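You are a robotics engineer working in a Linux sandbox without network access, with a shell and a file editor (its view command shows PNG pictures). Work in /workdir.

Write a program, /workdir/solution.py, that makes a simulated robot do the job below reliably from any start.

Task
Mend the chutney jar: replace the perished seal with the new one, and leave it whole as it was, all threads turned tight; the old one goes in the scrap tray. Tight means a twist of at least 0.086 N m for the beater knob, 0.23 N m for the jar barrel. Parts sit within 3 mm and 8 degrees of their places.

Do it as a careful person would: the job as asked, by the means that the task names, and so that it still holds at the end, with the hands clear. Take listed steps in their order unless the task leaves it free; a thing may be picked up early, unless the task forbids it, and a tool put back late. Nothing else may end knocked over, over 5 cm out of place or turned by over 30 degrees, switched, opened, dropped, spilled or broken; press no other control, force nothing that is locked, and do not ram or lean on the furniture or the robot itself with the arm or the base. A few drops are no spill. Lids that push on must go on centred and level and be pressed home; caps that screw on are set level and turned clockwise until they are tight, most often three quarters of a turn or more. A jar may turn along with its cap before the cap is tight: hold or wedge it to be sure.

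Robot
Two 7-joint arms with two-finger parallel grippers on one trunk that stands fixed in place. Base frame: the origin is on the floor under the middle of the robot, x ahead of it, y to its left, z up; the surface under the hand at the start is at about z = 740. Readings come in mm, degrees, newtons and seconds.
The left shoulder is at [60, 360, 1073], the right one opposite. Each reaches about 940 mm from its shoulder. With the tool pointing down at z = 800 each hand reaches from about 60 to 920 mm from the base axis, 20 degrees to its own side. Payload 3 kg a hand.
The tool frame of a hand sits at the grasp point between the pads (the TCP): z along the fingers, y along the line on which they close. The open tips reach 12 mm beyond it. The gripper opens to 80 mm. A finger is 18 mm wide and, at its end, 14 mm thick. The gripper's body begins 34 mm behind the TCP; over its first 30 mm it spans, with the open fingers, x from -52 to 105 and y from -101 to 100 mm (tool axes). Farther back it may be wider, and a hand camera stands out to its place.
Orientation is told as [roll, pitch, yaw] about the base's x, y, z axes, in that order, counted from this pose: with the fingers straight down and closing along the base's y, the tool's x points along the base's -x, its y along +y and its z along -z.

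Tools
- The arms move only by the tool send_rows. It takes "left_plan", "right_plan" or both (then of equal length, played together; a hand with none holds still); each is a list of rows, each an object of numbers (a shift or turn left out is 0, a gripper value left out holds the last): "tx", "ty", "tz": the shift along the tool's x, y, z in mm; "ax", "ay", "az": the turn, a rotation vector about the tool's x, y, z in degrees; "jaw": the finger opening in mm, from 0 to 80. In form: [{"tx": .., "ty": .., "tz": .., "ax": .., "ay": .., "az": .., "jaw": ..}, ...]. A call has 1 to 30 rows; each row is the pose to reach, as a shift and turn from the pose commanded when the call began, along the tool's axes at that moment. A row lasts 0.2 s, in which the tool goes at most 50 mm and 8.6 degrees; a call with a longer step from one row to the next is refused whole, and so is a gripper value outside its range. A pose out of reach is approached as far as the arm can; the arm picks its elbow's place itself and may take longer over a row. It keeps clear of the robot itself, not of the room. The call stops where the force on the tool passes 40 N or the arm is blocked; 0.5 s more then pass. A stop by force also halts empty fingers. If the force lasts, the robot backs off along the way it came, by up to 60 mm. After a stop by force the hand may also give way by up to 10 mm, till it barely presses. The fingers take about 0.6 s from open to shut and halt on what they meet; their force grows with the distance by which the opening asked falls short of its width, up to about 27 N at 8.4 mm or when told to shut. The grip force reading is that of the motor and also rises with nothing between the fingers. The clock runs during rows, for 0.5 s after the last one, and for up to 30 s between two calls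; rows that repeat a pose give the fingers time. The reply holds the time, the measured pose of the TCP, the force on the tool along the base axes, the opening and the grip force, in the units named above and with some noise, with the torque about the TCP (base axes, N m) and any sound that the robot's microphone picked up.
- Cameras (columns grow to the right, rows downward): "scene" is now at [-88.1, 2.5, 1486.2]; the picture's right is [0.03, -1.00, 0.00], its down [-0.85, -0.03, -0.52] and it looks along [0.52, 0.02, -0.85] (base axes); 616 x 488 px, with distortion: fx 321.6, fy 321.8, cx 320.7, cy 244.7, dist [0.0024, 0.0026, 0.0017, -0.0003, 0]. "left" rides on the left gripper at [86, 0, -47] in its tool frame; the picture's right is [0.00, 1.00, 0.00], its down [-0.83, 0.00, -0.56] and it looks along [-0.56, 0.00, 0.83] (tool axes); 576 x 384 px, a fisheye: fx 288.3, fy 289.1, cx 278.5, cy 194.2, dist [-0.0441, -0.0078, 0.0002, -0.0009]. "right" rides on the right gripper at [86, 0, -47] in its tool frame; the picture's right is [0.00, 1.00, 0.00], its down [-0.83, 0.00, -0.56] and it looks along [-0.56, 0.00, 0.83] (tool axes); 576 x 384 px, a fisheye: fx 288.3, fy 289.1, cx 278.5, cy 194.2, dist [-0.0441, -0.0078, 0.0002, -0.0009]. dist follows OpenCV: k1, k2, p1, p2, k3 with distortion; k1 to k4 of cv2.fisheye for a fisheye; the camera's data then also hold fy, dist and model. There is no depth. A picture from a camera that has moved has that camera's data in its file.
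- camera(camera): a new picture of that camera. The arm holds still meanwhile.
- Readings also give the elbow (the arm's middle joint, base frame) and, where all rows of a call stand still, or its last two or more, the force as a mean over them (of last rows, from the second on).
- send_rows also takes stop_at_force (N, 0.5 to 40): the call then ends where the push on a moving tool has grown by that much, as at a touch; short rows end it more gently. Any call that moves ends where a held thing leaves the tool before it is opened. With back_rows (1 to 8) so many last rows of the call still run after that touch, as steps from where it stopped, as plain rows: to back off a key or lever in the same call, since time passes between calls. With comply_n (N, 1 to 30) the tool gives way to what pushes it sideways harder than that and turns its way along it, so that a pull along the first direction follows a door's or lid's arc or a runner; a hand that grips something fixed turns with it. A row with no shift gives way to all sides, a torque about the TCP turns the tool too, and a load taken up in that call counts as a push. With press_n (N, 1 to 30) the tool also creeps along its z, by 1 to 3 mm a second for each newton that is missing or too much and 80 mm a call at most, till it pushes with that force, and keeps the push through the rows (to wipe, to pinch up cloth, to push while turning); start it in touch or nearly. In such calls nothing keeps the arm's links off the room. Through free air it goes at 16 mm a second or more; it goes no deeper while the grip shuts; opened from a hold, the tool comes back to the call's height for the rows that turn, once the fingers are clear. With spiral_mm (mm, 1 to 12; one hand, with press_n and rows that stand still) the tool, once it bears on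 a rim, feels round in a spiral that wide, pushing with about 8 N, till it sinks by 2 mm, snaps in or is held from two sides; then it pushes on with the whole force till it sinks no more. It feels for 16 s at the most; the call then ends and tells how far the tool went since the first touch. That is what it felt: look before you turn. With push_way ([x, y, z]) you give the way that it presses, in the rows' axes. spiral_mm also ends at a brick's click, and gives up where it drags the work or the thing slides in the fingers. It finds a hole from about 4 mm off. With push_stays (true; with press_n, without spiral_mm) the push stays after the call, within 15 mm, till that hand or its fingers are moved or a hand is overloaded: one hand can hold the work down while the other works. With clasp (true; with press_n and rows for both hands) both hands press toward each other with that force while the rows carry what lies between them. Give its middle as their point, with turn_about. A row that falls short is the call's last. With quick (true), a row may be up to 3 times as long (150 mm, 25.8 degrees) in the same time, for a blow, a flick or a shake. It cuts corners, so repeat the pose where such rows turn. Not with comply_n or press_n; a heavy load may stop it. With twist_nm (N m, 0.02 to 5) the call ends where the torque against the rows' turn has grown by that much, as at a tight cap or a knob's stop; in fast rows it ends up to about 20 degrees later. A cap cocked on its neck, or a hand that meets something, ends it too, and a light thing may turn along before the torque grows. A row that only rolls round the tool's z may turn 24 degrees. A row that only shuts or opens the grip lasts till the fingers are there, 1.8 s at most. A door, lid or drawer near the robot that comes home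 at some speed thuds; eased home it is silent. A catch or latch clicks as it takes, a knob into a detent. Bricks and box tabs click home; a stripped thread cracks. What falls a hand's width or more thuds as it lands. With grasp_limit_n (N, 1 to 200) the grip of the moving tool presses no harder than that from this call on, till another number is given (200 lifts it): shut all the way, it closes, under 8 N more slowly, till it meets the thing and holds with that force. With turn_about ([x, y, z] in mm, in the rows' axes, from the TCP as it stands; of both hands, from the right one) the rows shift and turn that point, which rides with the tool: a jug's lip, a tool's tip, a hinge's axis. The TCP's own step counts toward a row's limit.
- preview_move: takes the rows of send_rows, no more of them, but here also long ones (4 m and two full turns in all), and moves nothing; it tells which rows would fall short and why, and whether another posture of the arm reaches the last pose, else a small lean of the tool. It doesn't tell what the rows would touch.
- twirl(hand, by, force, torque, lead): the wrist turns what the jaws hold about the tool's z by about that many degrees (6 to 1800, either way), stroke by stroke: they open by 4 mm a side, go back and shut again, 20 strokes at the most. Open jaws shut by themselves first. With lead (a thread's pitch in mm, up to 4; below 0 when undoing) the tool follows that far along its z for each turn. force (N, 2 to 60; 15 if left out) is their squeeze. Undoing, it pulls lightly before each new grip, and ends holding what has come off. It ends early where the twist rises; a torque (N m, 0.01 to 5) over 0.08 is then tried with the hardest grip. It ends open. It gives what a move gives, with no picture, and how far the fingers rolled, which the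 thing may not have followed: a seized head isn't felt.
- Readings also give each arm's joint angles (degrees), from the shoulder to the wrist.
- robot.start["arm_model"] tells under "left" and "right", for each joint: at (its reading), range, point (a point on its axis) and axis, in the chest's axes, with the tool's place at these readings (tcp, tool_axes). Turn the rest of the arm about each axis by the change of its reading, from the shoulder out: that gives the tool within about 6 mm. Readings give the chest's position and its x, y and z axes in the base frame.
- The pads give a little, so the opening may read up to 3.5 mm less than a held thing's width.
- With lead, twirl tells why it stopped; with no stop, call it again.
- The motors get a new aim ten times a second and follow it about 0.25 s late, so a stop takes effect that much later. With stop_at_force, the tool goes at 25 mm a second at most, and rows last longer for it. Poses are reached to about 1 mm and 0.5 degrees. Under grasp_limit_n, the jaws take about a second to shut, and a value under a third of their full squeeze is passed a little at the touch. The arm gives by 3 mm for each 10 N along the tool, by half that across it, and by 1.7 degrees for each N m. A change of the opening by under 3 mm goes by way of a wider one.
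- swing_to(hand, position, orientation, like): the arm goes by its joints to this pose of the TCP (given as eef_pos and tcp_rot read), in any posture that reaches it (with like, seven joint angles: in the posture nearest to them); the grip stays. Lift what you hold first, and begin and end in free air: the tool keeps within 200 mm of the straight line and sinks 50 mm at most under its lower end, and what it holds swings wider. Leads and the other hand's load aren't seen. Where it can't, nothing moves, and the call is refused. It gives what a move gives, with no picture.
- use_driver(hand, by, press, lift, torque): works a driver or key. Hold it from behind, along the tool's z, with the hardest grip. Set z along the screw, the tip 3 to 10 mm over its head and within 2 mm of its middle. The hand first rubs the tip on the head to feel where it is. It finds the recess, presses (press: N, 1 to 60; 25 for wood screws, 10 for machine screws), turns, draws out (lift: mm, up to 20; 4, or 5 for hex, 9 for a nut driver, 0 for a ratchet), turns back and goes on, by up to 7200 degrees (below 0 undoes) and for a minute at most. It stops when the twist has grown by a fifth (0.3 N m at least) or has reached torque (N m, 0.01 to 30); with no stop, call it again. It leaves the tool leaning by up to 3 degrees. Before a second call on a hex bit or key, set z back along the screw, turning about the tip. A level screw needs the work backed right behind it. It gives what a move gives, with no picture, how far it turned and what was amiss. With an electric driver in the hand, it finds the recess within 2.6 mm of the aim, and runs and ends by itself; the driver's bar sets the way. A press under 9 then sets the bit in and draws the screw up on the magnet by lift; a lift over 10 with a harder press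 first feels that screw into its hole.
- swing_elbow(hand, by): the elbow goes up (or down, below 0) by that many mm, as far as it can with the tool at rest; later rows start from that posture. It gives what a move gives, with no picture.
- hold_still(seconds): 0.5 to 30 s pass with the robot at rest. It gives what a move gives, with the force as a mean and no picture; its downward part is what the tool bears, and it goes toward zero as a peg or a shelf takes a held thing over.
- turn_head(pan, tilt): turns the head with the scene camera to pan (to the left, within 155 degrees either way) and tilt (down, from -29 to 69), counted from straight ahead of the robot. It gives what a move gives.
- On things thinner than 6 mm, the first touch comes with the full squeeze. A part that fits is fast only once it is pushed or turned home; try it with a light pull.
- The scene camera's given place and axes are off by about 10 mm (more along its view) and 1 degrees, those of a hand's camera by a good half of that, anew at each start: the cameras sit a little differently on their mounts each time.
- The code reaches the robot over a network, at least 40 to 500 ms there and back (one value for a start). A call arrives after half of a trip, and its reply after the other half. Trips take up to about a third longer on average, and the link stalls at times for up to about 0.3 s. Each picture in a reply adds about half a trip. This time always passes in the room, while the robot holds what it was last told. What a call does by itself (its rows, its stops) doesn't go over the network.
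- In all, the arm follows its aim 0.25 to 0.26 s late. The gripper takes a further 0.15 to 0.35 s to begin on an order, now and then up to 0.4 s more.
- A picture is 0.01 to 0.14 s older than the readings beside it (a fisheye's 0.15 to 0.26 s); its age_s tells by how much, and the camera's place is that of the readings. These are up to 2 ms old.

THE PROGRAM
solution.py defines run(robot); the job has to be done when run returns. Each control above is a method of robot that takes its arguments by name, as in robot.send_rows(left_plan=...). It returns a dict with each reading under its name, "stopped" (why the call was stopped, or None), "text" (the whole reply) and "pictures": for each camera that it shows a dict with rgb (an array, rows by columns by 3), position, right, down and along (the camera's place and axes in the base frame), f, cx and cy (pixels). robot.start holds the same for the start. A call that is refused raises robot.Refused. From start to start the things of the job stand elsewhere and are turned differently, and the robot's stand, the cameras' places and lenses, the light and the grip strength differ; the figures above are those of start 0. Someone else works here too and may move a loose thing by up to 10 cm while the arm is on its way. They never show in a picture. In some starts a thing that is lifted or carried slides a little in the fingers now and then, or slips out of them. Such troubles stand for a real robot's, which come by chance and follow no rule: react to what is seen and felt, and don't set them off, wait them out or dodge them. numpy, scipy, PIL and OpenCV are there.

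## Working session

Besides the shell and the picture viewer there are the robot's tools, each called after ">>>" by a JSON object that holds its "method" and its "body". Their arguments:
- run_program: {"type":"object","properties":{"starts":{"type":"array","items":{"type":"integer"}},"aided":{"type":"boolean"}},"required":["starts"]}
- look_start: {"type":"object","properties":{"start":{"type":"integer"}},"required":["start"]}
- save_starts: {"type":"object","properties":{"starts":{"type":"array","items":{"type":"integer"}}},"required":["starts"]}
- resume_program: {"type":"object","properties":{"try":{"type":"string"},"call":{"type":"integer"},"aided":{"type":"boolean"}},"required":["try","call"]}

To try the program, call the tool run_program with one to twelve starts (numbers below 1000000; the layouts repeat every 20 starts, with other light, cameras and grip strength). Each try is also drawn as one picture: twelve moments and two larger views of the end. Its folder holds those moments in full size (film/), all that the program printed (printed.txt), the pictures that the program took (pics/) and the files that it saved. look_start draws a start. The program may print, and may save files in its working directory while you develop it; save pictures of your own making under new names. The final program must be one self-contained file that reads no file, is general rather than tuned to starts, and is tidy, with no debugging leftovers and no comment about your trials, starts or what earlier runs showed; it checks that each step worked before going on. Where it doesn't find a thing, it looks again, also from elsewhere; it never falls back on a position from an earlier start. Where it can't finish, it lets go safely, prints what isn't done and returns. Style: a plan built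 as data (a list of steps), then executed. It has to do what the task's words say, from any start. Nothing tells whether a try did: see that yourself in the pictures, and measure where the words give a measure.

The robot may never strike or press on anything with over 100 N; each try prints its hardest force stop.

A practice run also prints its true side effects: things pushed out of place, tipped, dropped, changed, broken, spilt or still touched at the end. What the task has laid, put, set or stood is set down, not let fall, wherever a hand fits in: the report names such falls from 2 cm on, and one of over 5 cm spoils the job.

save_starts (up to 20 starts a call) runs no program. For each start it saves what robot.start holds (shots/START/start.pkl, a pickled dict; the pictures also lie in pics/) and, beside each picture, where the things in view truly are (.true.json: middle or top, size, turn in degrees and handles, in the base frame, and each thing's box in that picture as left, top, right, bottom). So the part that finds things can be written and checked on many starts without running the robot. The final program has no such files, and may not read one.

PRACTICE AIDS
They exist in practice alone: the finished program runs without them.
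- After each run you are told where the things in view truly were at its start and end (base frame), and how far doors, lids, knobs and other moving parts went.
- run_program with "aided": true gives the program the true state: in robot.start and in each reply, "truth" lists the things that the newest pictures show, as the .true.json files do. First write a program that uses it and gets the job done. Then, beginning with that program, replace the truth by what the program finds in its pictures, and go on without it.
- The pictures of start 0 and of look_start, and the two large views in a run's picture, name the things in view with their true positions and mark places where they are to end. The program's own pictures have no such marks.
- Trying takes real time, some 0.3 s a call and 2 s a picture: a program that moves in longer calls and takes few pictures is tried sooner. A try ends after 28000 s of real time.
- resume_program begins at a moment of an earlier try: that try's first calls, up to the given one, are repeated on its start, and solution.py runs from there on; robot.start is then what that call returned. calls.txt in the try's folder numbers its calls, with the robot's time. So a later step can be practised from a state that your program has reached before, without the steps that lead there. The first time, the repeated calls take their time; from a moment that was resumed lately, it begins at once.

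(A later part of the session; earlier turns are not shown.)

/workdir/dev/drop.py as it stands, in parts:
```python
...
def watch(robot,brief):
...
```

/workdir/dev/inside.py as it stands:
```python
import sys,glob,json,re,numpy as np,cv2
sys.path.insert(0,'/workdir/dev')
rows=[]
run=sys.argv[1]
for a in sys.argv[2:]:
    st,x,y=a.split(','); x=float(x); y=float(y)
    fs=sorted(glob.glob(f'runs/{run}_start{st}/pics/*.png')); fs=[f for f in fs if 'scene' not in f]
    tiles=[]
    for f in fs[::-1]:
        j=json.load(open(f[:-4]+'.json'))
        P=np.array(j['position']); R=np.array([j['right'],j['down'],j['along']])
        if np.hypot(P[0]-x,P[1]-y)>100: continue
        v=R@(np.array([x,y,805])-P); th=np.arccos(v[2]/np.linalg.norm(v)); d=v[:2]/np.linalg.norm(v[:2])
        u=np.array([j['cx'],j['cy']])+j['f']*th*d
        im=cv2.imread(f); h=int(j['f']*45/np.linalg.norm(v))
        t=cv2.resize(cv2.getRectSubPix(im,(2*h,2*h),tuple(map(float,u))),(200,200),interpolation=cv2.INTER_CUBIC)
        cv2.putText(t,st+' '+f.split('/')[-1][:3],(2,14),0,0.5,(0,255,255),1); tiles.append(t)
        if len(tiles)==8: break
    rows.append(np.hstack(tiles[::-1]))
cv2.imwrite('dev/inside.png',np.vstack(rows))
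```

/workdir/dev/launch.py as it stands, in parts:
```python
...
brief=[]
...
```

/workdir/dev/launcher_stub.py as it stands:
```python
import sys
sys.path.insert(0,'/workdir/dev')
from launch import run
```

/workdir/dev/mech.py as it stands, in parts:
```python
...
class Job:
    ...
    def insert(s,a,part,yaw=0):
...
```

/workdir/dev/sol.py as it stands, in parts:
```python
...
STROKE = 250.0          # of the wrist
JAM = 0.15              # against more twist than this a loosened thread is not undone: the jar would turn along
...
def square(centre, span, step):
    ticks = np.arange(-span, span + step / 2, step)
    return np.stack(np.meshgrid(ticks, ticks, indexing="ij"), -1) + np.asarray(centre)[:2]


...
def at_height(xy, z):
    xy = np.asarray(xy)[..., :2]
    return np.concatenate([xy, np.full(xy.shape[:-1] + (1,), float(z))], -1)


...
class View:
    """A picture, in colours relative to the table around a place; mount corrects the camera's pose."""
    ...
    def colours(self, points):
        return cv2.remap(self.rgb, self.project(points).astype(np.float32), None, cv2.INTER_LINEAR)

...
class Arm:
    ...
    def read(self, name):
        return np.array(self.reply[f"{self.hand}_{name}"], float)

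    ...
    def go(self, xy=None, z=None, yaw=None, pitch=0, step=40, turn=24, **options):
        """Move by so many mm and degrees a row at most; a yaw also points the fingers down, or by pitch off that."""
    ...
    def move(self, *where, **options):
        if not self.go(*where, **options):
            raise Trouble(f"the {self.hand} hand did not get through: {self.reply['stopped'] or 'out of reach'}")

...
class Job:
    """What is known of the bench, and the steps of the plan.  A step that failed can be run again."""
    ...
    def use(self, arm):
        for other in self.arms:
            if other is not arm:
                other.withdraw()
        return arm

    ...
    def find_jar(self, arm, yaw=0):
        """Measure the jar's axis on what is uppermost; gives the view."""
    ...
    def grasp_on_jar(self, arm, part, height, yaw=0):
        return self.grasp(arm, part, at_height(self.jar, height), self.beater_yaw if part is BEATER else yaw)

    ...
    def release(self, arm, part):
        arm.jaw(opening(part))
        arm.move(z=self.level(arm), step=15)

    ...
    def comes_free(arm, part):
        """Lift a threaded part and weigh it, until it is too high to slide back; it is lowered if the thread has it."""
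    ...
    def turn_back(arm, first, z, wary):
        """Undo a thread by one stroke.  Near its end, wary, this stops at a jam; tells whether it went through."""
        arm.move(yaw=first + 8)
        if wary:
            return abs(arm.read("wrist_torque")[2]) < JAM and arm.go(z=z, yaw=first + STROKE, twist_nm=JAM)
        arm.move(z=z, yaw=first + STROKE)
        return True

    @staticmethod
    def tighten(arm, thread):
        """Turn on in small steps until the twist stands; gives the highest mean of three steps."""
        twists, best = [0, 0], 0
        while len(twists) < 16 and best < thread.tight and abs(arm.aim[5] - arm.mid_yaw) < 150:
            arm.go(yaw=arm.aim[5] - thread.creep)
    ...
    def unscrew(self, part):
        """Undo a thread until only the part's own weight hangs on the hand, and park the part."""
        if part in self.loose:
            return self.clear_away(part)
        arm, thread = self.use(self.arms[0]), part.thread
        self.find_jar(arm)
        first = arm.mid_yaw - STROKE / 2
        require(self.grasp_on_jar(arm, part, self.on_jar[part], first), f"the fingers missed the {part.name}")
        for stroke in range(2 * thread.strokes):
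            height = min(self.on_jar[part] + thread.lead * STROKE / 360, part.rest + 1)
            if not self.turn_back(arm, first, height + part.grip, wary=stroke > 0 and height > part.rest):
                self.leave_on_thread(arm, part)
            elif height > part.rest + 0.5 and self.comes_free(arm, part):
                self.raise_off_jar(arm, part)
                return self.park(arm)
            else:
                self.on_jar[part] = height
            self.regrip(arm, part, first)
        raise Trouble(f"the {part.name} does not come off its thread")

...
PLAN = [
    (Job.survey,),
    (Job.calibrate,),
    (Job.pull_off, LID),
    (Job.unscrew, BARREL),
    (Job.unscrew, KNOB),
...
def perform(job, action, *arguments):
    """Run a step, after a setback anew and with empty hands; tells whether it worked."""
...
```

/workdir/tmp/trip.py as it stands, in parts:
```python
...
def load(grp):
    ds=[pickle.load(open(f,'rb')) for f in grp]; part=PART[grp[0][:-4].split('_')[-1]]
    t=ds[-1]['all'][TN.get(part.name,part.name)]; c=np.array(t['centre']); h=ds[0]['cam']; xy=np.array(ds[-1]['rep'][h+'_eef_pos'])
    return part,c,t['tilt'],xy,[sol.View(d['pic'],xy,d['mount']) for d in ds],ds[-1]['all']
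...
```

```bash
cd /workdir; sed -n '/^class Job/,/def free_spot/p' solution.py; cmp solution.py dev/sol.py && cmp solution.py runs/045_start235/solution.py && echo same
```

```text
class Job:
    """What is known of the bench, and the steps of the plan.  A step that failed can be run again."""

    def __init__(self, robot):
        self.robot = robot
        self.left, self.right = Arm(robot, "left", (380, 560)), Arm(robot, "right", (420, -330))
        self.arms = [self.right, self.left]     # the first does the work at the jar
        self.table = self.leaflet = self.jar = self.tray = self.board = self.beater_yaw = None
        self.loose = {}                         # the parts that lie about, with the middles of their undersides
        self.on_jar = {part: part.seat for part in (LID, BARREL, KNOB, BEATER, BRASS, NYLON, OLD)}
        self.astray = None                      # a loose part that may not lie as it should
        self.shunned = []                       # places on the table that a hand did not get to
        self.setbacks = 0                       # in the present step
        self.vain_searches = 0                  # of the whole table

    # ---- getting about

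    def use(self, arm):
        for other in self.arms:
            if other is not arm:
                other.withdraw()
        return arm

    def arm_for(self, place, liked):
        """The first of the liked arms that reaches a place, or else the nearest arm."""
        return next((arm for arm in liked if arm.reaches(place)), min(self.arms, key=lambda arm: arm.span(place)))

    def share_work(self, reach):
        """Hand the work at the jar to the other arm if the jar is farther than that and the other is nearer."""
        if self.arms[0].span(self.jar) > max(reach, self.arms[1].span(self.jar)):
            self.arms.reverse()

    def level(self, arm):
        """The height at which the hand and its load pass over everything."""
        top = max([TABLE + BARREL.height] + [part.rest + part.height for part in self.on_jar])
        return top + 8 + (arm.holds.grip if arm.holds else FINGER_TIP + 8)

    def travel(self, arm, xy, yaw):
        if apart(arm.aim, xy) > 12 or abs(arm.aim[5] - yaw) > 15:
            if arm.aim[2] < self.level(arm) - 1:
                arm.move(z=self.level(arm), step=25)
            if abs(arm.aim[5]) > 70:    # a wound-up wrist pushes the elbow outward
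                arm.move(yaw=0)
            arm.move(xy, min(arm.aim[2], 940), yaw, step=25 if arm.holds else 40)

    def others(self, but):
        """The loose parts but one, with their places."""
        return [(part, place) for part, place in self.loose.items() if part is not but]

    def obstacles(self, but):
        """Upright cylinders: middle, radius and top."""
        things = [(self.jar, 64, HOLDER_PLATE), (self.jar, 48, HOLDER_RIM), (self.jar, 34, FOOT_TOP),
                  (self.jar, 20 if BEATER in self.on_jar else 10, KNOB.seat + KNOB.height),
                  (self.tray, 60, TRAY_RIM), (self.board, 55, SPARE_SEAT + 6)]
        things += [(self.jar, 35, self.on_jar[BARREL] + BARREL.height)] if BARREL in self.on_jar else []
        things += [(place, part.radius, place[2] + part.height) for part, place in self.others(but)]
        leaflet = ndimage.binary_erosion(self.leaflet, iterations=7)    # it leans back from its foot
        return things + [(point, 0, 1000) for point in MAP[leaflet & ~ndimage.binary_erosion(leaflet)][::3]]

    def rooms(self, part, place, yaws):
        """For each yaw, by how much the gripper's body and the fingers clear what stands around a place."""
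        def room(yaw):
            gaps = [15]
            for middle, radius, top in obstacles:
                offset = heading([yaw, yaw + 90]) @ (middle[:2] - place[:2])
                if top > z + 28:
                    gaps.append(outside(offset + (26.5, 0), (78.5, 101)) - radius)
                elif top > z - FINGER_TIP and apart(middle, place) > radius:
                    gaps.append(outside(offset, (9, opening(part) / 2 + 18)) - radius)
            return min(gaps)

        def outside(offset, box):
            return np.linalg.norm((abs(offset) - box).clip(0))

        z, obstacles = place[2] + part.grip, self.obstacles(part)
        return {yaw: room(yaw) for yaw in yaws}

    def free_yaw(self, arm, part, place, yaws=None):
        """One of the yaws with the most room; after setbacks, another."""
        rooms = self.rooms(part, place, yaws or -arm.side * np.array([0, 30, -25, 60, 90, -60, 120, -90, 150, 180]))
        best = [yaw for yaw in rooms if rooms[yaw] > max(rooms.values()) - 4]
        return best[self.setbacks // 2 * 3 % len(best)]

    def hover(self, part, place):
        """A low height over a part from which to look, at any yaw."""
        heights = [top + 18 if apart(middle, place) < radius + 60 else top - 30
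                   for middle, radius, top in self.obstacles(part) if top < 900 and apart(middle, place) < radius + 150]
        return max(heights + [place[2] + part.height + 55])

    def from_end(self, arm):
        """A map of the distances to the end of the bench on an arm's side."""
        outward = arm.side * MAP[..., 1]
        return outward[self.table].max() - outward

    def spot_costs(self, part, arms, roomy=False):
        """A map of how badly each place suits a part that the arms are to reach; a roomy one lets the hand lean."""
        def from_path(place):
            way = MAP - self.jar
            share = (way @ (place[:2] - self.jar) / (apart(way, (0, 0)) ** 2 + 1)).clip(0, 1)
            return apart(self.jar + share[..., None] * way, place)

        def want(distances, least, wished=0, weight=3):
            cost[:] += np.where(distances < least, UNFIT, 0) + weight * (wished - distances).clip(0)

        cost, tall = apart(MAP, self.jar), part is BARREL or roomy

        # On the bare table, away from its edges and from what stands on it.
        want(gap(~self.table), part.radius + 20, part.radius + 45)
        from_edge = gap(~ndimage.binary_fill_holes(self.table))
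        want(from_edge, part.radius + 30, 100)
        want(from_edge, 0, 0 if part in (LID, BARREL) else 170, weight=1.5)
        want(gap(self.leaflet), 100, 140)
        want(apart(MAP, self.jar), 180 if tall else 120 + part.radius, 320 if part is BARREL else 0)
        for place in self.shunned:
            want(apart(MAP, place), 70)

        # With room for the hand, and rather with nothing under the way there.
        for place in (self.tray, self.board):
            want(apart(MAP, place), 160 if tall else 90 + part.radius, 200 if tall else 0)
            want(from_path(place), 0, 60 + part.radius)
        for other, place in self.others(part):
            least = 160 if BARREL in (part, other) else (115 if roomy else 35 + part.radius) + other.radius
            want(apart(MAP, place), least, 200 if BARREL in (part, other) else least + 20)
            want(from_path(place), 0, 10 + part.radius + other.radius)

        # In easy reach, and clear of the idle arm and of the wall on the right.
        for arm in arms:
            idle = self.left if arm is self.right else self.right
            want(REACH - arm.span(MAP), 195 if roomy else 10, 85, weight=12)
            want(arm.span(MAP), 500 if roomy else 330, 530 if roomy else 400)
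            want(apart(MAP, idle.home), 260, 320)
            want(self.from_end(arm), 290 if arm is self.right else 100, 340)
            if part is BARREL:
                want(idle.span(MAP), 0, REACH + 100)
            leaning_wrist = MAP + 160 * unit(MAP - arm.shoulder)
            for middle, radius, top in self.obstacles(part) if roomy else ():
                if top > 810:
                    want(apart(leaning_wrist, middle) - radius, 105)
        return cost

    def free_spot(self, part, arms, roomy=False):
same
```

```bash
cd /workdir; cp solution.py dev/final.py; cat > solution.py <<'E'
import sys
sys.path.insert(0,'/workdir/dev')
import numpy as np, final as F
def run(robot):
    job=F.Job(robot)
    for step in F.PLAN[:3]: assert F.perform(job,*step)
    for part,step,n in ((F.BARREL,0.7,20),(F.KNOB,0.7,20)):
        arm=job.use(job.arms[0]); job.find_jar(arm)
        assert job.grasp_on_jar(arm,part,part.seat,arm.mid_yaw-60)
        T=[]
        for i in range(n):
            arm.go(yaw=arm.aim[5]+step); T.append(round(float(-arm.read('wrist_torque')[2]),2))
        print(part.name,'undoing twist',T)
        job.release(arm,part)
        if part is F.BARREL: assert F.perform(job,F.Job.unscrew,part)
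E
tail -1 runs/045_start226/calls.txt runs/045_start233/calls.txt 2>/dev/null || for s in 226 233; do tail -n 1 runs/045_start$s/calls.txt; done
```

```text
511 788.5 s swing_to
526 829.5 s swing_to
```

>>> {"method": "resume_program", "body": {"try": "runs/045_start226", "call": 511}}

```text
start 226: the program ran to its end; ended at 1009 s after 160 calls; force stops 0; side effects: none; picture: runs/046_start226/film.png
truly, at the start (base frame, mm): jar holder middle [645.0, -47.0, 754.0], turned -149.0 degrees; jar foot middle [642.0, -42.0, 790.0], turned -149.0 degrees; new seal middle [710.0, 250.0, 760.0], turned -80.0 degrees; jar barrel middle [645.0, -47.0, 822.0], turned -149.0 degrees; chutney jar lid middle [645.0, -47.0, 879.0], turned -149.0 degrees; scrap top [753.0, -302.0, 744.0], turned -84.0 degrees; spares board middle [710.0, 250.0, 751.0], turned -80.0 degrees; scrap tray middle [753.0, -302.0, 751.0], turned -84.0 degrees; chutney jar leaflet middle [948.0, 169.0, 873.0], turned -77.0 degrees
truly, at the end (base frame, mm): jar holder middle [645.0, -46.0, 754.0], turned -147.0 degrees; jar foot middle [642.0, -43.0, 790.0], turned -146.0 degrees; nylon washer middle [644.0, -47.0, 800.0], turned 155.0 degrees; thrust washer middle [645.0, -47.0, 806.0], turned -144.0 degrees; wire beater middle [645.0, -47.0, 815.0], turned -151.0 degrees; beater knob middle [645.0, -47.0, 826.0], turned -14.0 degrees; jar barrel middle [592.0, -404.0, 784.0], turned 58.0 degrees; chutney jar lid middle [596.0, -232.0, 759.0], turned -15.0 degrees; perished seal middle [752.0, -303.0, 748.0], turned -149.0 degrees; scrap top [753.0, -302.0, 744.0], turned -84.0 degrees; scrap tray middle [753.0, -302.0, 751.0], turned -84.0 degrees; spares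 board middle [710.0, 251.0, 751.0], turned -80.0 degrees; chutney jar leaflet middle [948.0, 169.0, 873.0], turned -77.0 degrees
barrel undoing twist [0.02, 0.02, -0.03, 0.02, 0.12, 0.29, 0.37, 0.39, 0.4, 0.39, 0.42, 0.4, 0.41, 0.38, 0.39, 0.38, 0.37, 0.39, 0.4, 0.34]
knob undoing twist [0.03, 0.1, 0.09, 0.13, 0.14, 0.1, 0.15, 0.05, 0.1, 0.07, 0.11, 0.13, 0.17, 0.07, 0.14, 0.01, 0.13, 0.1, 0.12, 0.15]
```

```bash
cd /workdir; cp dev/final.py solution.py; cmp solution.py runs/045_start235/solution.py && echo restored
```

```text
restored
```

>>> {"method": "run_program", "body": {"starts": [236,237,238,239,240,241,242,243,244,245,246,247]}}

```text
start 236: the program ran to its end; ended at 915 s after 536 calls; force stops 0; side effects: none; picture: runs/047_start236/film.png
truly, at the start (base frame, mm): jar holder middle [597.0, -3.0, 754.0], turned -108.0 degrees; jar foot middle [593.0, -2.0, 790.0], turned -108.0 degrees; new seal middle [544.0, 301.0, 760.0], turned -67.0 degrees; jar barrel middle [597.0, -3.0, 822.0], turned -108.0 degrees; chutney jar lid middle [597.0, -3.0, 879.0], turned -108.0 degrees; scrap top [570.0, -265.0, 744.0], turned -95.0 degrees; scrap tray middle [570.0, -265.0, 751.0], turned -95.0 degrees; spares board middle [544.0, 301.0, 751.0], turned -67.0 degrees; chutney jar leaflet middle [859.0, 238.0, 873.0], turned -72.0 degrees
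truly, at the end (base frame, mm): jar holder middle [600.0, -2.0, 754.0], turned -94.0 degrees; jar foot middle [595.0, -2.0, 790.0], turned -96.0 degrees; new seal middle [599.0, -2.0, 792.0], turned -59.0 degrees; nylon washer middle [599.0, -2.0, 800.0], turned -95.0 degrees; thrust washer middle [599.0, -2.0, 806.0], turned -89.0 degrees; wire beater middle [599.0, -2.0, 815.0], turned -95.0 degrees; beater knob middle [599.0, -2.0, 826.0], turned -133.0 degrees; jar barrel middle [599.0, -2.0, 822.0], turned -106.0 degrees; chutney jar lid middle [599.0, -2.0, 879.0], turned 170.0 degrees; perished seal middle [568.0, -265.0, 748.0], turned -92.0 degrees; scrap top [570.0, -265.0, 744.0], turned -95.0 degrees; scrap tray middle [570.0, -265.0, 751.0], turned -95.0 degrees
survey
calibrate
pull off the lid
unscrew the barrel
unscrew the knob
lift off the beater
lift off the thrust washer
lift off the nylon washer
scrap the perished seal
slide on the new seal
slide on the nylon washer
slide on the thrust washer
slide on the beater
screw on the knob
screw on the barrel
press on the lid
  the fingers missed the lid
clear off
The jar is mended.

start 237: the program ran to its end; ended at 1002 s after 588 calls; force stops 0; side effects: none; picture: runs/047_start237/film.png
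truly, at the start (base frame, mm): jar holder middle [694.0, 79.0, 754.0], turned -127.0 degrees; jar foot middle [690.0, 82.0, 790.0], turned -127.0 degrees; new seal middle [682.0, 358.0, 760.0], turned -91.0 degrees; jar barrel middle [694.0, 79.0, 822.0], turned -127.0 degrees; chutney jar lid middle [694.0, 79.0, 879.0], turned -127.0 degrees; scrap top [691.0, -194.0, 744.0], turned -109.0 degrees; scrap tray middle [691.0, -194.0, 751.0], turned -109.0 degrees; spares board middle [682.0, 358.0, 751.0], turned -91.0 degrees
truly, at the end (base frame, mm): jar holder middle [694.0, 79.0, 754.0], turned -127.0 degrees; jar foot middle [690.0, 82.0, 790.0], turned -128.0 degrees; jar barrel middle [694.0, 79.0, 822.0], turned 35.0 degrees; chutney jar lid middle [694.0, 79.0, 879.0], turned -13.0 degrees; perished seal middle [689.0, -194.0, 748.0], turned -127.0 degrees; scrap top [691.0, -194.0, 744.0], turned -109.0 degrees
survey
calibrate
pull off the lid
unscrew the barrel
unscrew the knob
lift off the beater
lift off the thrust washer
lift off the nylon washer
scrap the perished seal
slide on the new seal
slide on the nylon washer
slide on the thrust washer
slide on the beater
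screw on the knob
screw on the barrel
press on the lid
clear off
The jar is mended.

start 238: the program ran to its end; ended at 850 s after 511 calls; force stops 0; side effects: none; picture: runs/047_start238/film.png
truly, at the start (base frame, mm): jar holder middle [601.0, -31.0, 754.0], turned -119.0 degrees; jar foot middle [597.0, -29.0, 790.0], turned -119.0 degrees; new seal middle [701.0, 305.0, 760.0], turned -80.0 degrees; jar barrel middle [601.0, -31.0, 822.0], turned -119.0 degrees; chutney jar lid middle [601.0, -31.0, 879.0], turned -119.0 degrees; scrap top [642.0, -244.0, 744.0], turned -110.0 degrees; scrap tray middle [642.0, -244.0, 751.0], turned -110.0 degrees; spares board middle [701.0, 305.0, 751.0], turned -80.0 degrees; chutney jar leaflet middle [932.0, 267.0, 873.0], turned -102.0 degrees
truly, at the end (base frame, mm): jar holder middle [601.0, -31.0, 754.0], turned -119.0 degrees; jar foot middle [597.0, -29.0, 790.0], turned -120.0 degrees; new seal middle [601.0, -32.0, 792.0], turned -84.0 degrees; nylon washer middle [601.0, -32.0, 800.0], turned -129.0 degrees; thrust washer middle [601.0, -32.0, 806.0], turned -129.0 degrees; wire beater middle [601.0, -32.0, 815.0], turned -118.0 degrees; beater knob middle [601.0, -31.0, 826.0], turned -26.0 degrees; jar barrel middle [601.0, -31.0, 822.0], turned -115.0 degrees; chutney jar lid middle [601.0, -31.0, 879.0], turned 130.0 degrees; perished seal middle [641.0, -248.0, 748.0], turned -111.0 degrees; scrap top [642.0, -244.0, 744.0], turned -110.0 degrees; scrap tray middle [642.0, -244.0, 751.0], turned -110.0 degrees
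survey
calibrate
pull off the lid
unscrew the barrel
unscrew the knob
lift off the beater
lift off the thrust washer
lift off the nylon washer
scrap the perished seal
slide on the new seal
slide on the nylon washer
slide on the thrust washer
slide on the beater
screw on the knob
screw on the barrel
press on the lid
clear off
The jar is mended.

start 239: the program ran to its end; ended at 1383 s after 751 calls; force stops 0; side effects: none; picture: runs/047_start239/film.png
truly, at the start (base frame, mm): jar holder middle [547.0, -3.0, 754.0], turned -34.0 degrees; jar foot middle [544.0, -7.0, 790.0], turned -34.0 degrees; new seal middle [547.0, 221.0, 760.0], turned -87.0 degrees; jar barrel middle [547.0, -3.0, 822.0], turned -34.0 degrees; chutney jar lid middle [547.0, -3.0, 879.0], turned -34.0 degrees; scrap top [613.0, -286.0, 744.0], turned -114.0 degrees; scrap tray middle [613.0, -286.0, 751.0], turned -114.0 degrees; spares board middle [547.0, 221.0, 751.0], turned -87.0 degrees; chutney jar leaflet middle [841.0, 210.0, 873.0], turned -94.0 degrees
truly, at the end (base frame, mm): jar holder middle [546.0, -3.0, 754.0], turned -36.0 degrees; jar foot middle [543.0, -7.0, 790.0], turned -38.0 degrees; wire beater middle [546.0, -3.0, 815.0], turned 53.0 degrees; jar barrel middle [546.0, -3.0, 822.0], turned -41.0 degrees; chutney jar lid middle [546.0, -3.0, 879.0], turned -148.0 degrees; perished seal middle [611.0, -285.0, 748.0], turned -31.0 degrees; scrap top [613.0, -286.0, 744.0], turned -114.0 degrees; scrap tray middle [613.0, -286.0, 751.0], turned -114.0 degrees
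survey
calibrate
pull off the lid
unscrew the barrel
unscrew the knob
lift off the beater
  the beater slipped out of the right hand
lift off the thrust washer
lift off the nylon washer
scrap the perished seal
slide on the new seal
slide on the nylon washer
slide on the thrust washer
slide on the beater
screw on the knob
screw on the barrel
press on the lid
clear off
The jar is mended.

start 240: the program ran to its end; ended at 929 s after 497 calls; force stops 0; side effects: none; picture: runs/047_start240/film.png
truly, at the start (base frame, mm): jar holder middle [465.0, -62.0, 754.0], turned -64.0 degrees; jar foot middle [460.0, -64.0, 790.0], turned -64.0 degrees; new seal middle [555.0, 230.0, 760.0], turned -116.0 degrees; jar barrel middle [465.0, -62.0, 822.0], turned -64.0 degrees; chutney jar lid middle [465.0, -62.0, 879.0], turned -64.0 degrees; scrap top [646.0, -68.0, 744.0], turned -49.0 degrees; chutney jar leaflet middle [834.0, 222.0, 873.0], turned -91.0 degrees; spares board middle [555.0, 230.0, 751.0], turned -116.0 degrees; scrap tray middle [646.0, -68.0, 751.0], turned -49.0 degrees
truly, at the end (base frame, mm): jar holder middle [465.0, -62.0, 754.0], turned -63.0 degrees; jar foot middle [460.0, -64.0, 790.0], turned -65.0 degrees; jar barrel middle [464.0, -62.0, 822.0], turned -58.0 degrees; chutney jar lid middle [464.0, -62.0, 879.0], turned -173.0 degrees; perished seal middle [646.0, -69.0, 748.0], turned -61.0 degrees; scrap top [646.0, -68.0, 744.0], turned -49.0 degrees
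survey
calibrate
pull off the lid
unscrew the barrel
unscrew the knob
lift off the beater
lift off the thrust washer
lift off the nylon washer
scrap the perished seal
slide on the new seal
slide on the nylon washer
slide on the thrust washer
slide on the beater
screw on the knob
screw on the barrel
press on the lid
clear off
The jar is mended.

start 241: the program ran to its end; ended at 847 s after 510 calls; force stops 0; side effects: none; picture: runs/047_start241/film.png
truly, at the start (base frame, mm): jar holder middle [600.0, 134.0, 754.0], turned -50.0 degrees; jar foot middle [596.0, 131.0, 790.0], turned -50.0 degrees; new seal middle [540.0, 417.0, 760.0], turned -92.0 degrees; jar barrel middle [600.0, 134.0, 822.0], turned -50.0 degrees; chutney jar lid middle [600.0, 134.0, 879.0], turned -50.0 degrees; scrap top [579.0, -172.0, 744.0], turned -126.0 degrees; spares board middle [540.0, 417.0, 751.0], turned -92.0 degrees; chutney jar leaflet middle [830.0, 354.0, 873.0], turned -92.0 degrees; scrap tray middle [579.0, -172.0, 751.0], turned -126.0 degrees
truly, at the end (base frame, mm): jar holder middle [600.0, 134.0, 754.0], turned -50.0 degrees; jar foot middle [596.0, 131.0, 790.0], turned -51.0 degrees; new seal middle [600.0, 134.0, 792.0], turned -94.0 degrees; nylon washer middle [600.0, 134.0, 800.0], turned -55.0 degrees; thrust washer middle [600.0, 134.0, 806.0], turned -55.0 degrees; wire beater middle [600.0, 134.0, 815.0], turned -54.0 degrees; beater knob middle [600.0, 134.0, 826.0], turned 32.0 degrees; jar barrel middle [600.0, 134.0, 822.0], turned -61.0 degrees; chutney jar lid middle [600.0, 134.0, 879.0], turned -174.0 degrees; perished seal middle [573.0, -170.0, 748.0], turned -51.0 degrees; scrap top [579.0, -172.0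, 744.0], turned -126.0 degrees; spares board middle [540.0, 416.0, 751.0], turned -92.0 degrees; scrap tray middle [579.0, -172.0, 751.0], turned -126.0 degrees
survey
calibrate
pull off the lid
unscrew the barrel
unscrew the knob
lift off the beater
lift off the thrust washer
lift off the nylon washer
scrap the perished seal
slide on the new seal
slide on the nylon washer
slide on the thrust washer
slide on the beater
screw on the knob
screw on the barrel
press on the lid
clear off
The jar is mended.

start 242: the program ran to its end; ended at 869 s after 539 calls; force stops 0; side effects: none; picture: runs/047_start242/film.png
truly, at the start (base frame, mm): jar holder middle [762.0, -70.0, 754.0], turned -35.0 degrees; jar foot middle [759.0, -74.0, 790.0], turned -35.0 degrees; new seal middle [726.0, 235.0, 760.0], turned -87.0 degrees; jar barrel middle [762.0, -70.0, 822.0], turned -35.0 degrees; chutney jar lid middle [762.0, -70.0, 879.0], turned -35.0 degrees; scrap top [719.0, -287.0, 744.0], turned -85.0 degrees; scrap tray middle [719.0, -287.0, 751.0], turned -85.0 degrees; spares board middle [726.0, 235.0, 751.0], turned -87.0 degrees
truly, at the end (base frame, mm): jar holder middle [762.0, -71.0, 754.0], turned -34.0 degrees; jar foot middle [759.0, -74.0, 790.0], turned -36.0 degrees; new seal middle [762.0, -70.0, 792.0], turned -89.0 degrees; nylon washer middle [762.0, -70.0, 800.0], turned -36.0 degrees; jar barrel middle [762.0, -71.0, 822.0], turned -19.0 degrees; chutney jar lid middle [762.0, -71.0, 879.0], turned -151.0 degrees; perished seal middle [716.0, -288.0, 748.0], turned -4.0 degrees; scrap top [719.0, -287.0, 744.0], turned -85.0 degrees
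survey
calibrate
pull off the lid
unscrew the barrel
unscrew the knob
lift off the beater
lift off the thrust washer
lift off the nylon washer
scrap the perished seal
slide on the new seal
slide on the nylon washer
slide on the thrust washer
slide on the beater
screw on the knob
screw on the barrel
press on the lid
clear off
The jar is mended.

start 243: the program ran to its end; ended at 811 s after 527 calls; force stops 0; side effects: none; picture: runs/047_start243/film.png
truly, at the start (base frame, mm): jar holder middle [650.0, -94.0, 754.0], turned -128.0 degrees; jar foot middle [646.0, -91.0, 790.0], turned -128.0 degrees; new seal middle [666.0, 204.0, 760.0], turned -108.0 degrees; jar barrel middle [650.0, -94.0, 822.0], turned -128.0 degrees; chutney jar lid middle [650.0, -94.0, 879.0], turned -128.0 degrees; scrap top [678.0, -320.0, 744.0], turned -79.0 degrees; spares board middle [666.0, 204.0, 751.0], turned -108.0 degrees; scrap tray middle [678.0, -320.0, 751.0], turned -79.0 degrees; chutney jar leaflet middle [949.0, 145.0, 873.0], turned -99.0 degrees
truly, at the end (base frame, mm): jar holder middle [650.0, -94.0, 754.0], turned -131.0 degrees; jar foot middle [647.0, -91.0, 790.0], turned -132.0 degrees; new seal middle [650.0, -93.0, 792.0], turned -113.0 degrees; nylon washer middle [650.0, -94.0, 800.0], turned -131.0 degrees; thrust washer middle [650.0, -94.0, 806.0], turned -131.0 degrees; wire beater middle [650.0, -94.0, 815.0], turned -133.0 degrees; beater knob middle [650.0, -94.0, 826.0], turned -28.0 degrees; jar barrel middle [650.0, -94.0, 822.0], turned -120.0 degrees; chutney jar lid middle [650.0, -94.0, 879.0], turned 121.0 degrees; perished seal middle [678.0, -322.0, 748.0], turned -97.0 degrees; scrap top [678.0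, -320.0, 744.0], turned -79.0 degrees; scrap tray middle [678.0, -320.0, 751.0], turned -79.0 degrees
survey
calibrate
pull off the lid
unscrew the barrel
unscrew the knob
lift off the beater
lift off the thrust washer
lift off the nylon washer
scrap the perished seal
slide on the new seal
slide on the nylon washer
slide on the thrust washer
slide on the beater
screw on the knob
screw on the barrel
press on the lid
clear off
The jar is mended.

start 244: the program ran to its end; ended at 848 s after 511 calls; force stops 0; side effects: none; picture: runs/047_start244/film.png
truly, at the start (base frame, mm): jar holder middle [726.0, -48.0, 754.0], turned -56.0 degrees; jar foot middle [722.0, -51.0, 790.0], turned -56.0 degrees; new seal middle [711.0, 297.0, 760.0], turned -91.0 degrees; jar barrel middle [726.0, -48.0, 822.0], turned -56.0 degrees; chutney jar lid middle [726.0, -48.0, 879.0], turned -56.0 degrees; scrap top [721.0, -268.0, 744.0], turned -118.0 degrees; scrap tray middle [721.0, -268.0, 751.0], turned -118.0 degrees; spares board middle [711.0, 297.0, 751.0], turned -91.0 degrees
truly, at the end (base frame, mm): jar holder middle [726.0, -48.0, 754.0], turned -56.0 degrees; jar foot middle [722.0, -51.0, 790.0], turned -57.0 degrees; new seal middle [726.0, -49.0, 792.0], turned -90.0 degrees; jar barrel middle [726.0, -49.0, 822.0], turned -46.0 degrees; chutney jar lid middle [726.0, -49.0, 879.0], turned -172.0 degrees; perished seal middle [722.0, -273.0, 748.0], turned -25.0 degrees; scrap top [721.0, -268.0, 744.0], turned -118.0 degrees
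survey
calibrate
pull off the lid
unscrew the barrel
unscrew the knob
lift off the beater
lift off the thrust washer
lift off the nylon washer
scrap the perished seal
slide on the new seal
slide on the nylon washer
slide on the thrust washer
slide on the beater
screw on the knob
screw on the barrel
press on the lid
clear off
The jar is mended.

start 245: the program ran to its end; ended at 880 s after 537 calls; force stops 0; side effects: none; picture: runs/047_start245/film.png
truly, at the start (base frame, mm): jar holder middle [641.0, -42.0, 754.0], turned -89.0 degrees; jar foot middle [636.0, -42.0, 790.0], turned -89.0 degrees; new seal middle [638.0, 230.0, 760.0], turned -114.0 degrees; jar barrel middle [641.0, -42.0, 822.0], turned -89.0 degrees; chutney jar lid middle [641.0, -42.0, 879.0], turned -89.0 degrees; scrap top [649.0, -307.0, 744.0], turned -87.0 degrees; spares board middle [638.0, 230.0, 751.0], turned -114.0 degrees; chutney jar leaflet middle [840.0, 234.0, 873.0], turned -85.0 degrees; scrap tray middle [649.0, -307.0, 751.0], turned -87.0 degrees
truly, at the end (base frame, mm): jar holder middle [641.0, -42.0, 754.0], turned -90.0 degrees; jar foot middle [637.0, -41.0, 790.0], turned -92.0 degrees; new seal middle [641.0, -41.0, 792.0], turned -119.0 degrees; nylon washer middle [641.0, -41.0, 800.0], turned -94.0 degrees; thrust washer middle [641.0, -41.0, 806.0], turned -94.0 degrees; wire beater middle [641.0, -42.0, 815.0], turned -86.0 degrees; beater knob middle [641.0, -42.0, 826.0], turned 15.0 degrees; jar barrel middle [641.0, -42.0, 822.0], turned -86.0 degrees; chutney jar lid middle [641.0, -42.0, 879.0], turned 158.0 degrees; perished seal middle [647.0, -305.0, 748.0], turned -61.0 degrees; scrap top [648.0, -307.0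, 744.0], turned -87.0 degrees; scrap tray middle [648.0, -307.0, 751.0], turned -87.0 degrees
survey
calibrate
pull off the lid
unscrew the barrel
unscrew the knob
lift off the beater
lift off the thrust washer
lift off the nylon washer
scrap the perished seal
slide on the new seal
slide on the nylon washer
slide on the thrust washer
slide on the beater
screw on the knob
screw on the barrel
press on the lid
clear off
The jar is mended.

start 246: the program ran to its end; ended at 849 s after 548 calls; force stops 0; side effects: none; picture: runs/047_start246/film.png
truly, at the start (base frame, mm): jar holder middle [645.0, -47.0, 754.0], turned -149.0 degrees; jar foot middle [642.0, -42.0, 790.0], turned -149.0 degrees; new seal middle [710.0, 250.0, 760.0], turned -80.0 degrees; jar barrel middle [645.0, -47.0, 822.0], turned -149.0 degrees; chutney jar lid middle [645.0, -47.0, 879.0], turned -149.0 degrees; scrap top [753.0, -302.0, 744.0], turned -84.0 degrees; spares board middle [710.0, 250.0, 751.0], turned -80.0 degrees; scrap tray middle [753.0, -302.0, 751.0], turned -84.0 degrees; chutney jar leaflet middle [948.0, 169.0, 873.0], turned -77.0 degrees
truly, at the end (base frame, mm): jar holder middle [645.0, -46.0, 754.0], turned -151.0 degrees; jar foot middle [642.0, -42.0, 790.0], turned -153.0 degrees; new seal middle [645.0, -47.0, 792.0], turned -86.0 degrees; nylon washer middle [645.0, -47.0, 800.0], turned -153.0 degrees; thrust washer middle [645.0, -47.0, 806.0], turned -153.0 degrees; wire beater middle [644.0, -47.0, 815.0], turned -162.0 degrees; beater knob middle [644.0, -47.0, 826.0], turned -53.0 degrees; jar barrel middle [644.0, -47.0, 822.0], turned -147.0 degrees; chutney jar lid middle [644.0, -47.0, 879.0], turned 98.0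 degrees; perished seal middle [751.0, -303.0, 748.0], turned -149.0 degrees; scrap top [753.0, -302.0, 744.0], turned -84.0 degrees
survey
calibrate
pull off the lid
unscrew the barrel
unscrew the knob
lift off the beater
lift off the thrust washer
lift off the nylon washer
scrap the perished seal
slide on the new seal
slide on the nylon washer
slide on the thrust washer
slide on the beater
screw on the knob
screw on the barrel
press on the lid
clear off
The jar is mended.

start 247: the program ran to its end; ended at 1081 s after 523 calls; force stops 0; side effects: none; picture: runs/047_start247/film.png
truly, at the start (base frame, mm): jar holder middle [701.0, 121.0, 754.0], turned -123.0 degrees; jar foot middle [697.0, 123.0, 790.0], turned -123.0 degrees; new seal middle [716.0, 377.0, 760.0], turned -82.0 degrees; jar barrel middle [701.0, 121.0, 822.0], turned -123.0 degrees; chutney jar lid middle [701.0, 121.0, 879.0], turned -123.0 degrees; scrap top [677.0, -135.0, 744.0], turned -71.0 degrees; scrap tray middle [677.0, -135.0, 751.0], turned -71.0 degrees; spares board middle [716.0, 377.0, 751.0], turned -82.0 degrees
truly, at the end (base frame, mm): jar holder middle [700.0, 121.0, 754.0], turned -124.0 degrees; jar foot middle [697.0, 123.0, 790.0], turned -126.0 degrees; jar barrel middle [701.0, 121.0, 822.0], turned 33.0 degrees; chutney jar lid middle [701.0, 121.0, 879.0], turned -12.0 degrees; perished seal middle [676.0, -135.0, 748.0], turned -127.0 degrees; scrap top [677.0, -135.0, 744.0], turned -71.0 degrees
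survey
calibrate
pull off the lid
unscrew the barrel
unscrew the knob
lift off the beater
lift off the thrust washer
lift off the nylon washer
scrap the perished seal
slide on the new seal
slide on the nylon washer
slide on the thrust washer
slide on the beater
screw on the knob
screw on the barrel
press on the lid
clear off
The jar is mended.
```

```bash
cd /workdir; sed -e 's/(200,200)/(150,150)/' dev/inside.py > dev/inside_s.py; python3 dev/inside_s.py 047 237,694,79 239,546,-3 240,465,-62 242,762,-70 244,726,-48 247,701,121
python3 - <<'E'
import glob,json,numpy as np,cv2,sys
sys.path.insert(0,'/workdir/dev')
import final as F
tiles=[]
for f in sorted(glob.glob('runs/047_start236/pics/*.png')):
    if 'scene' in f: continue
    j=json.load(open(f[:-4]+'.json')); P=np.array(j['position'])
    if np.hypot(P[0]-598,P[1]+3)>110 or P[2]>1000: continue
    j['rgb']=cv2.imread(f); j['position']=P; j.setdefault('fy',j['f'])
    v=F.View(j,(598,-3)); v.rgb=j['rgb'].astype(np.float32)
    g=F.at_height(F.square((598,-3),70,0.7)[::-1,::-1],768)
    t=v.colours(g).clip(0,255).astype(np.uint8)[:200,:200].copy()
    cv2.putText(t,f.split('/')[-1][:3],(2,14),0,0.5,(0,255,255),1); tiles.append(t)
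print(len(tiles))
tiles=tiles[:18]; tiles+=[np.zeros_like(tiles[0])]*(18-len(tiles))
cv2.imwrite('dev/turn236.png',np.vstack([np.hstack(tiles[i:i+6]) for i in (0,6,12)]))
E
```

```text
20
```

View /workdir/dev/inside.png

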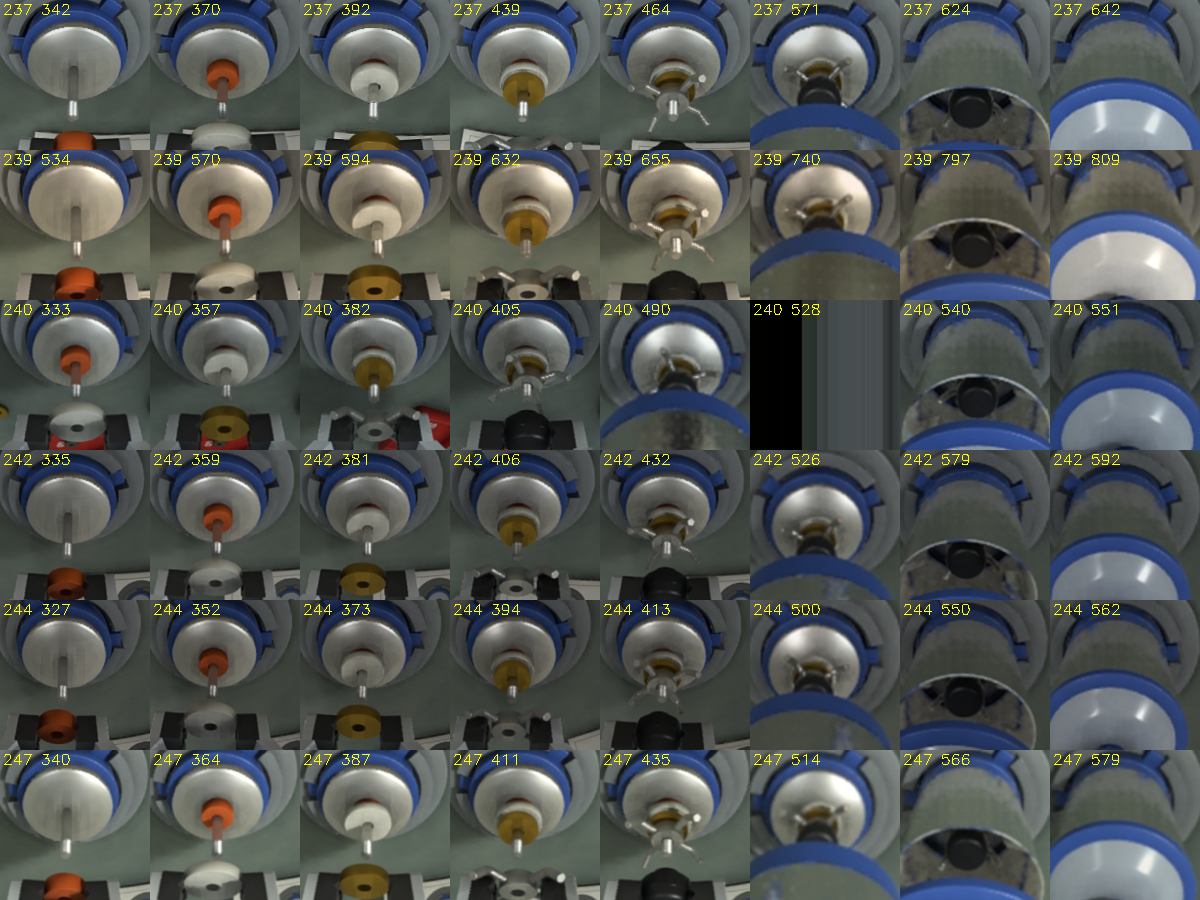

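View /workdir/dev/turn236.png

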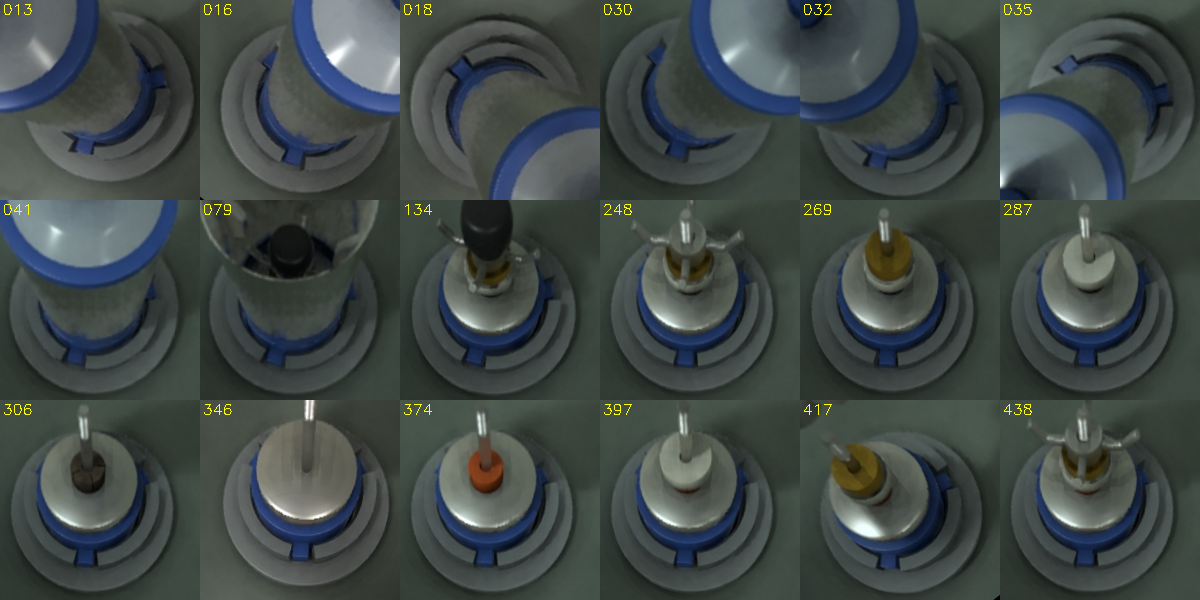

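```bash
cd /workdir; python3 - <<'E'
L=[l.split() for l in open('runs/047_start236/calls.txt') if l[0].isdigit()]
cams=[int(l[0]) for l in L if l[3]=='camera']; print(cams[:18])
a=[c for c in cams if 100<c<135][0]; b=[c for c in cams if c>a][0]
print(' '.join(f"{L[i][0]}:{float(L[i][1])-float(L[i-1][1]):.1f}" for i in range(a,b)))
E
cat dev/drop.py | head -40; ls dev | tr '\n' ' '
```

```text
[5, 7, 9, 11, 13, 15, 20, 22, 24, 26, 28, 33, 63, 108, 211, 230, 247, 265]
109:1.3 110:1.3 111:2.2 112:1.3 113:1.2 114:1.1 115:1.1 116:1.4 117:0.9 118:3.0 119:1.1 120:2.9 121:1.4 122:0.9 123:3.1 124:1.3 125:3.0 126:1.1 127:1.1 128:1.2 129:1.3 130:1.1 131:3.0 132:1.3 133:3.0 134:1.3 135:0.9 136:3.1 137:1.3 138:3.0 139:1.1 140:1.1 141:1.4 142:0.9 143:3.0 144:1.1 145:3.0 146:1.1 147:1.2 148:1.3 149:0.9 150:3.0 151:1.3 152:3.0 153:1.1 154:1.3 155:1.0 156:2.9 157:1.4 158:2.9 159:1.3 160:1.0 161:2.9 162:1.4 163:3.0 164:1.1 165:1.2 166:1.3 167:1.1 168:3.0 169:1.1 170:3.0 171:1.1 172:1.6 173:0.9 174:1.0 175:1.4 176:1.4 177:1.7 178:1.2 179:1.3 180:1.5 181:1.4 182:1.1 183:1.0 184:1.1 185:1.1 186:1.2 187:1.1 188:1.4 189:0.9 190:2.9 191:1.2 192:1.7 193:1.2 194:1.7 195:1.4 196:1.7 197:1.6 198:1.7 199:1.5 200:1.8 201:0.9 202:2.6 203:2.0 204:4.9 205:3.5 206:1.3 207:1.1 208:1.4 209:2.3 210:2.1 211:0.2
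# harness only: lets a carried part fall from a leaning hand, somewhere near its way
import sol, time, numpy as np
T0=time.time()
TN={'lid':'chutney jar lid','barrel':'jar barrel','knob':'beater knob','beater':'wire beater'}
def watch(robot,brief):
    J=sol.Job; insp=J.inspect; su=J.set_upright; st=dict(seq=[])
    def truth(part):
        t=robot.truth[TN.get(part.name,part.name)]; return np.array(t['centre']),t['tilt']
    def inspect(job,arm,part,xy,span):
        if time.time()-T0>2400: raise SystemError('time')
        robot.tag=('far_' if span>50 else 'near_')+part.name.split()[0]
        r=insp(job,arm,part,xy,span)
        try: c,t=truth(part)
        except KeyError: c,t=None,'?'
        robot.say('   INSPECT',part.name,span,'score %.2f'%r[0],*([r[1].round(),'tilt %.0f'%np.degrees(np.arccos(r[2][2])),'to %.0f'%sol.bearing(r[2])] if r[1] is not None else []),'true',c,t)
        st['seq'].append('.' if span>50 else str(t))
        return r
    def set_upright(job,part):
        st['seq']=[]
        try: return su(job,part)
        except sol.Trouble as e:
            if 'nowhere' in str(e): raise SystemError(str(e))
            raise
        finally: brief.append(' ['+''.join(st['seq'])[-24:]+']')
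    J.inspect=inspect; J.set_upright=set_upright
def install(robot,brief,only=None,seed=0,P=0.3,most=3,short=False,pitch=(10,42)):
    rng=np.random.default_rng(int(abs(robot.start['right_eef_pos'][0])*10+abs(robot.start['left_ft_force'][0])*1e5)+seed)
    J=sol.Job; st=dict(done=[]); watch(robot,brief); set_down=J.set_down; offer=J.offer
    def maybe(job,arm,a,b):
        part=arm.holds
        if job.setbacks or part in st['done'] or len(st['done'])>=most or only and part.name not in only or rng.random()>P: return
        st['done'].append(part)
        edge=sol.MAP[~sol.ndimage.binary_fill_holes(sol.gap(job.table)<40)|job.leaflet]
        near=[(job.jar,50,95),(job.jar,50,95),(job.tray,30,75),(job.jar,100,200)]+[(job.loose[sol.LID],25,55)]*(sol.LID in job.loose)
        for _ in range(80):
            m,r0,r1=near[rng.integers(len(near))]; xy=m[:2]+rng.uniform(r0,r1)*sol.heading(rng.uniform(0,360))
            if 380<arm.span(xy)<700 and sol.apart(edge,xy).min()>170 and sol.apart(job.loose.get(sol.BARREL,(0,0)),xy)>(0 if part is sol.BARREL else 110): break
        else: return
        yaw=sol.bearing(xy-arm.shoulder)+rng.uniform(-15,15)
        job.travel(arm,xy,yaw); z=arm.aim[2]
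__pycache__ arm.py data.py drop.py fall.py faults.py final.py inside.png inside.py inside_s.py launch.py launcher_stub.py log.py mech.py opts.py recatch.py run_mech.py slips.py sol.py sol_v1.py sol_v2.py sol_v3.py sol_v4.py sol_v5.py sol_v6a.py sol_v6b.py sol_v6c.py sol_v7.py sol_v8.py topple.py turn236.png vis.py vis2.py 
```

```bash
cd /workdir; python3 - <<'E'
p='dev/sol.py'; s=open(p).read()
old='''        arm.move(yaw=first + 8)
        if wary:
            return abs(arm.read("wrist_torque")[2]) < JAM and arm.go(z=z, yaw=first + STROKE, twist_nm=JAM)
        arm.move(z=z, yaw=first + STROKE)
        return True
'''
new='''        if wary:
            for turn in (7, 14, 21, 28):
                arm.move(yaw=first + turn)
                if abs(arm.read("wrist_torque")[2]) > JAM:
                    return False
            return arm.go(z=z, yaw=first + STROKE, twist_nm=JAM)
        arm.move(yaw=first + 8)
        arm.move(z=z, yaw=first + STROKE)
        return True
'''
assert old in s; s=s.replace(old,new)
old='elif height > part.rest + 0.5 and self.comes_free(arm, part):'
assert old in s; s=s.replace(old,'elif height > part.rest and self.comes_free(arm, part):')
open(p,'w').write(s)
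E
cat dev/recatch.py; cp dev/launcher_stub.py solution.py; cat > dev/opts.py <<'E'
import drop
drop.watch(robot,brief)
sol.PLAN[:]=sol.PLAN[:5]+[(sol.Job.clear_off,)]
_cf=sol.Job.comes_free
def _free(arm,part,_cf=_cf,brief=brief):
    r=_cf(arm,part); brief.append(f' {part.name[0]}{int(r)}'); return r
sol.Job.comes_free=staticmethod(_free)
_tb=sol.Job.turn_back
def _back(arm,first,z,wary,_tb=_tb,brief=brief):
    r=_tb(arm,first,z,wary)
    if wary: brief.append(' w' if r else ' JAM')
    return r
sol.Job.turn_back=staticmethod(_back)
E
```

```text
# harness only: lets a threaded part slide back onto its thread while it is being weighed
import sol, numpy as np
def install(robot,brief):
    J=sol.Job; cf=J.comes_free; done=[]; rng=np.random.default_rng(int(abs(robot.start['left_ft_force'][0])*1e5))
    def comes_free(arm,part):
        if part in done: return cf(arm,part)
        done.append(part); when=rng.integers(0,3 if part is sol.BARREL else 2); borne=arm.borne; n=[0]
        def b():
            if n[0]==when: w=arm.width; arm.line(arm.aim,2,jaw=min(80,w+5)); arm.jaw(0); robot.say('   SLID',part.name,when)
            n[0]+=1; r=borne(); robot.say('   BORNE',round(r,2)); return r
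        arm.borne=b
        try: r=cf(arm,part); brief.append(f' {part.name}{when}:{r}'); return r
        finally: del arm.borne
    J.comes_free=staticmethod(comes_free)
    lt=J.leave_on_thread
    def leave(job,arm,part): brief.append(f' leave Tz{arm.read("wrist_torque")[2]}'); return lt(job,arm,part)
    J.leave_on_thread=leave
    sol.PLAN[5:]=[]
```

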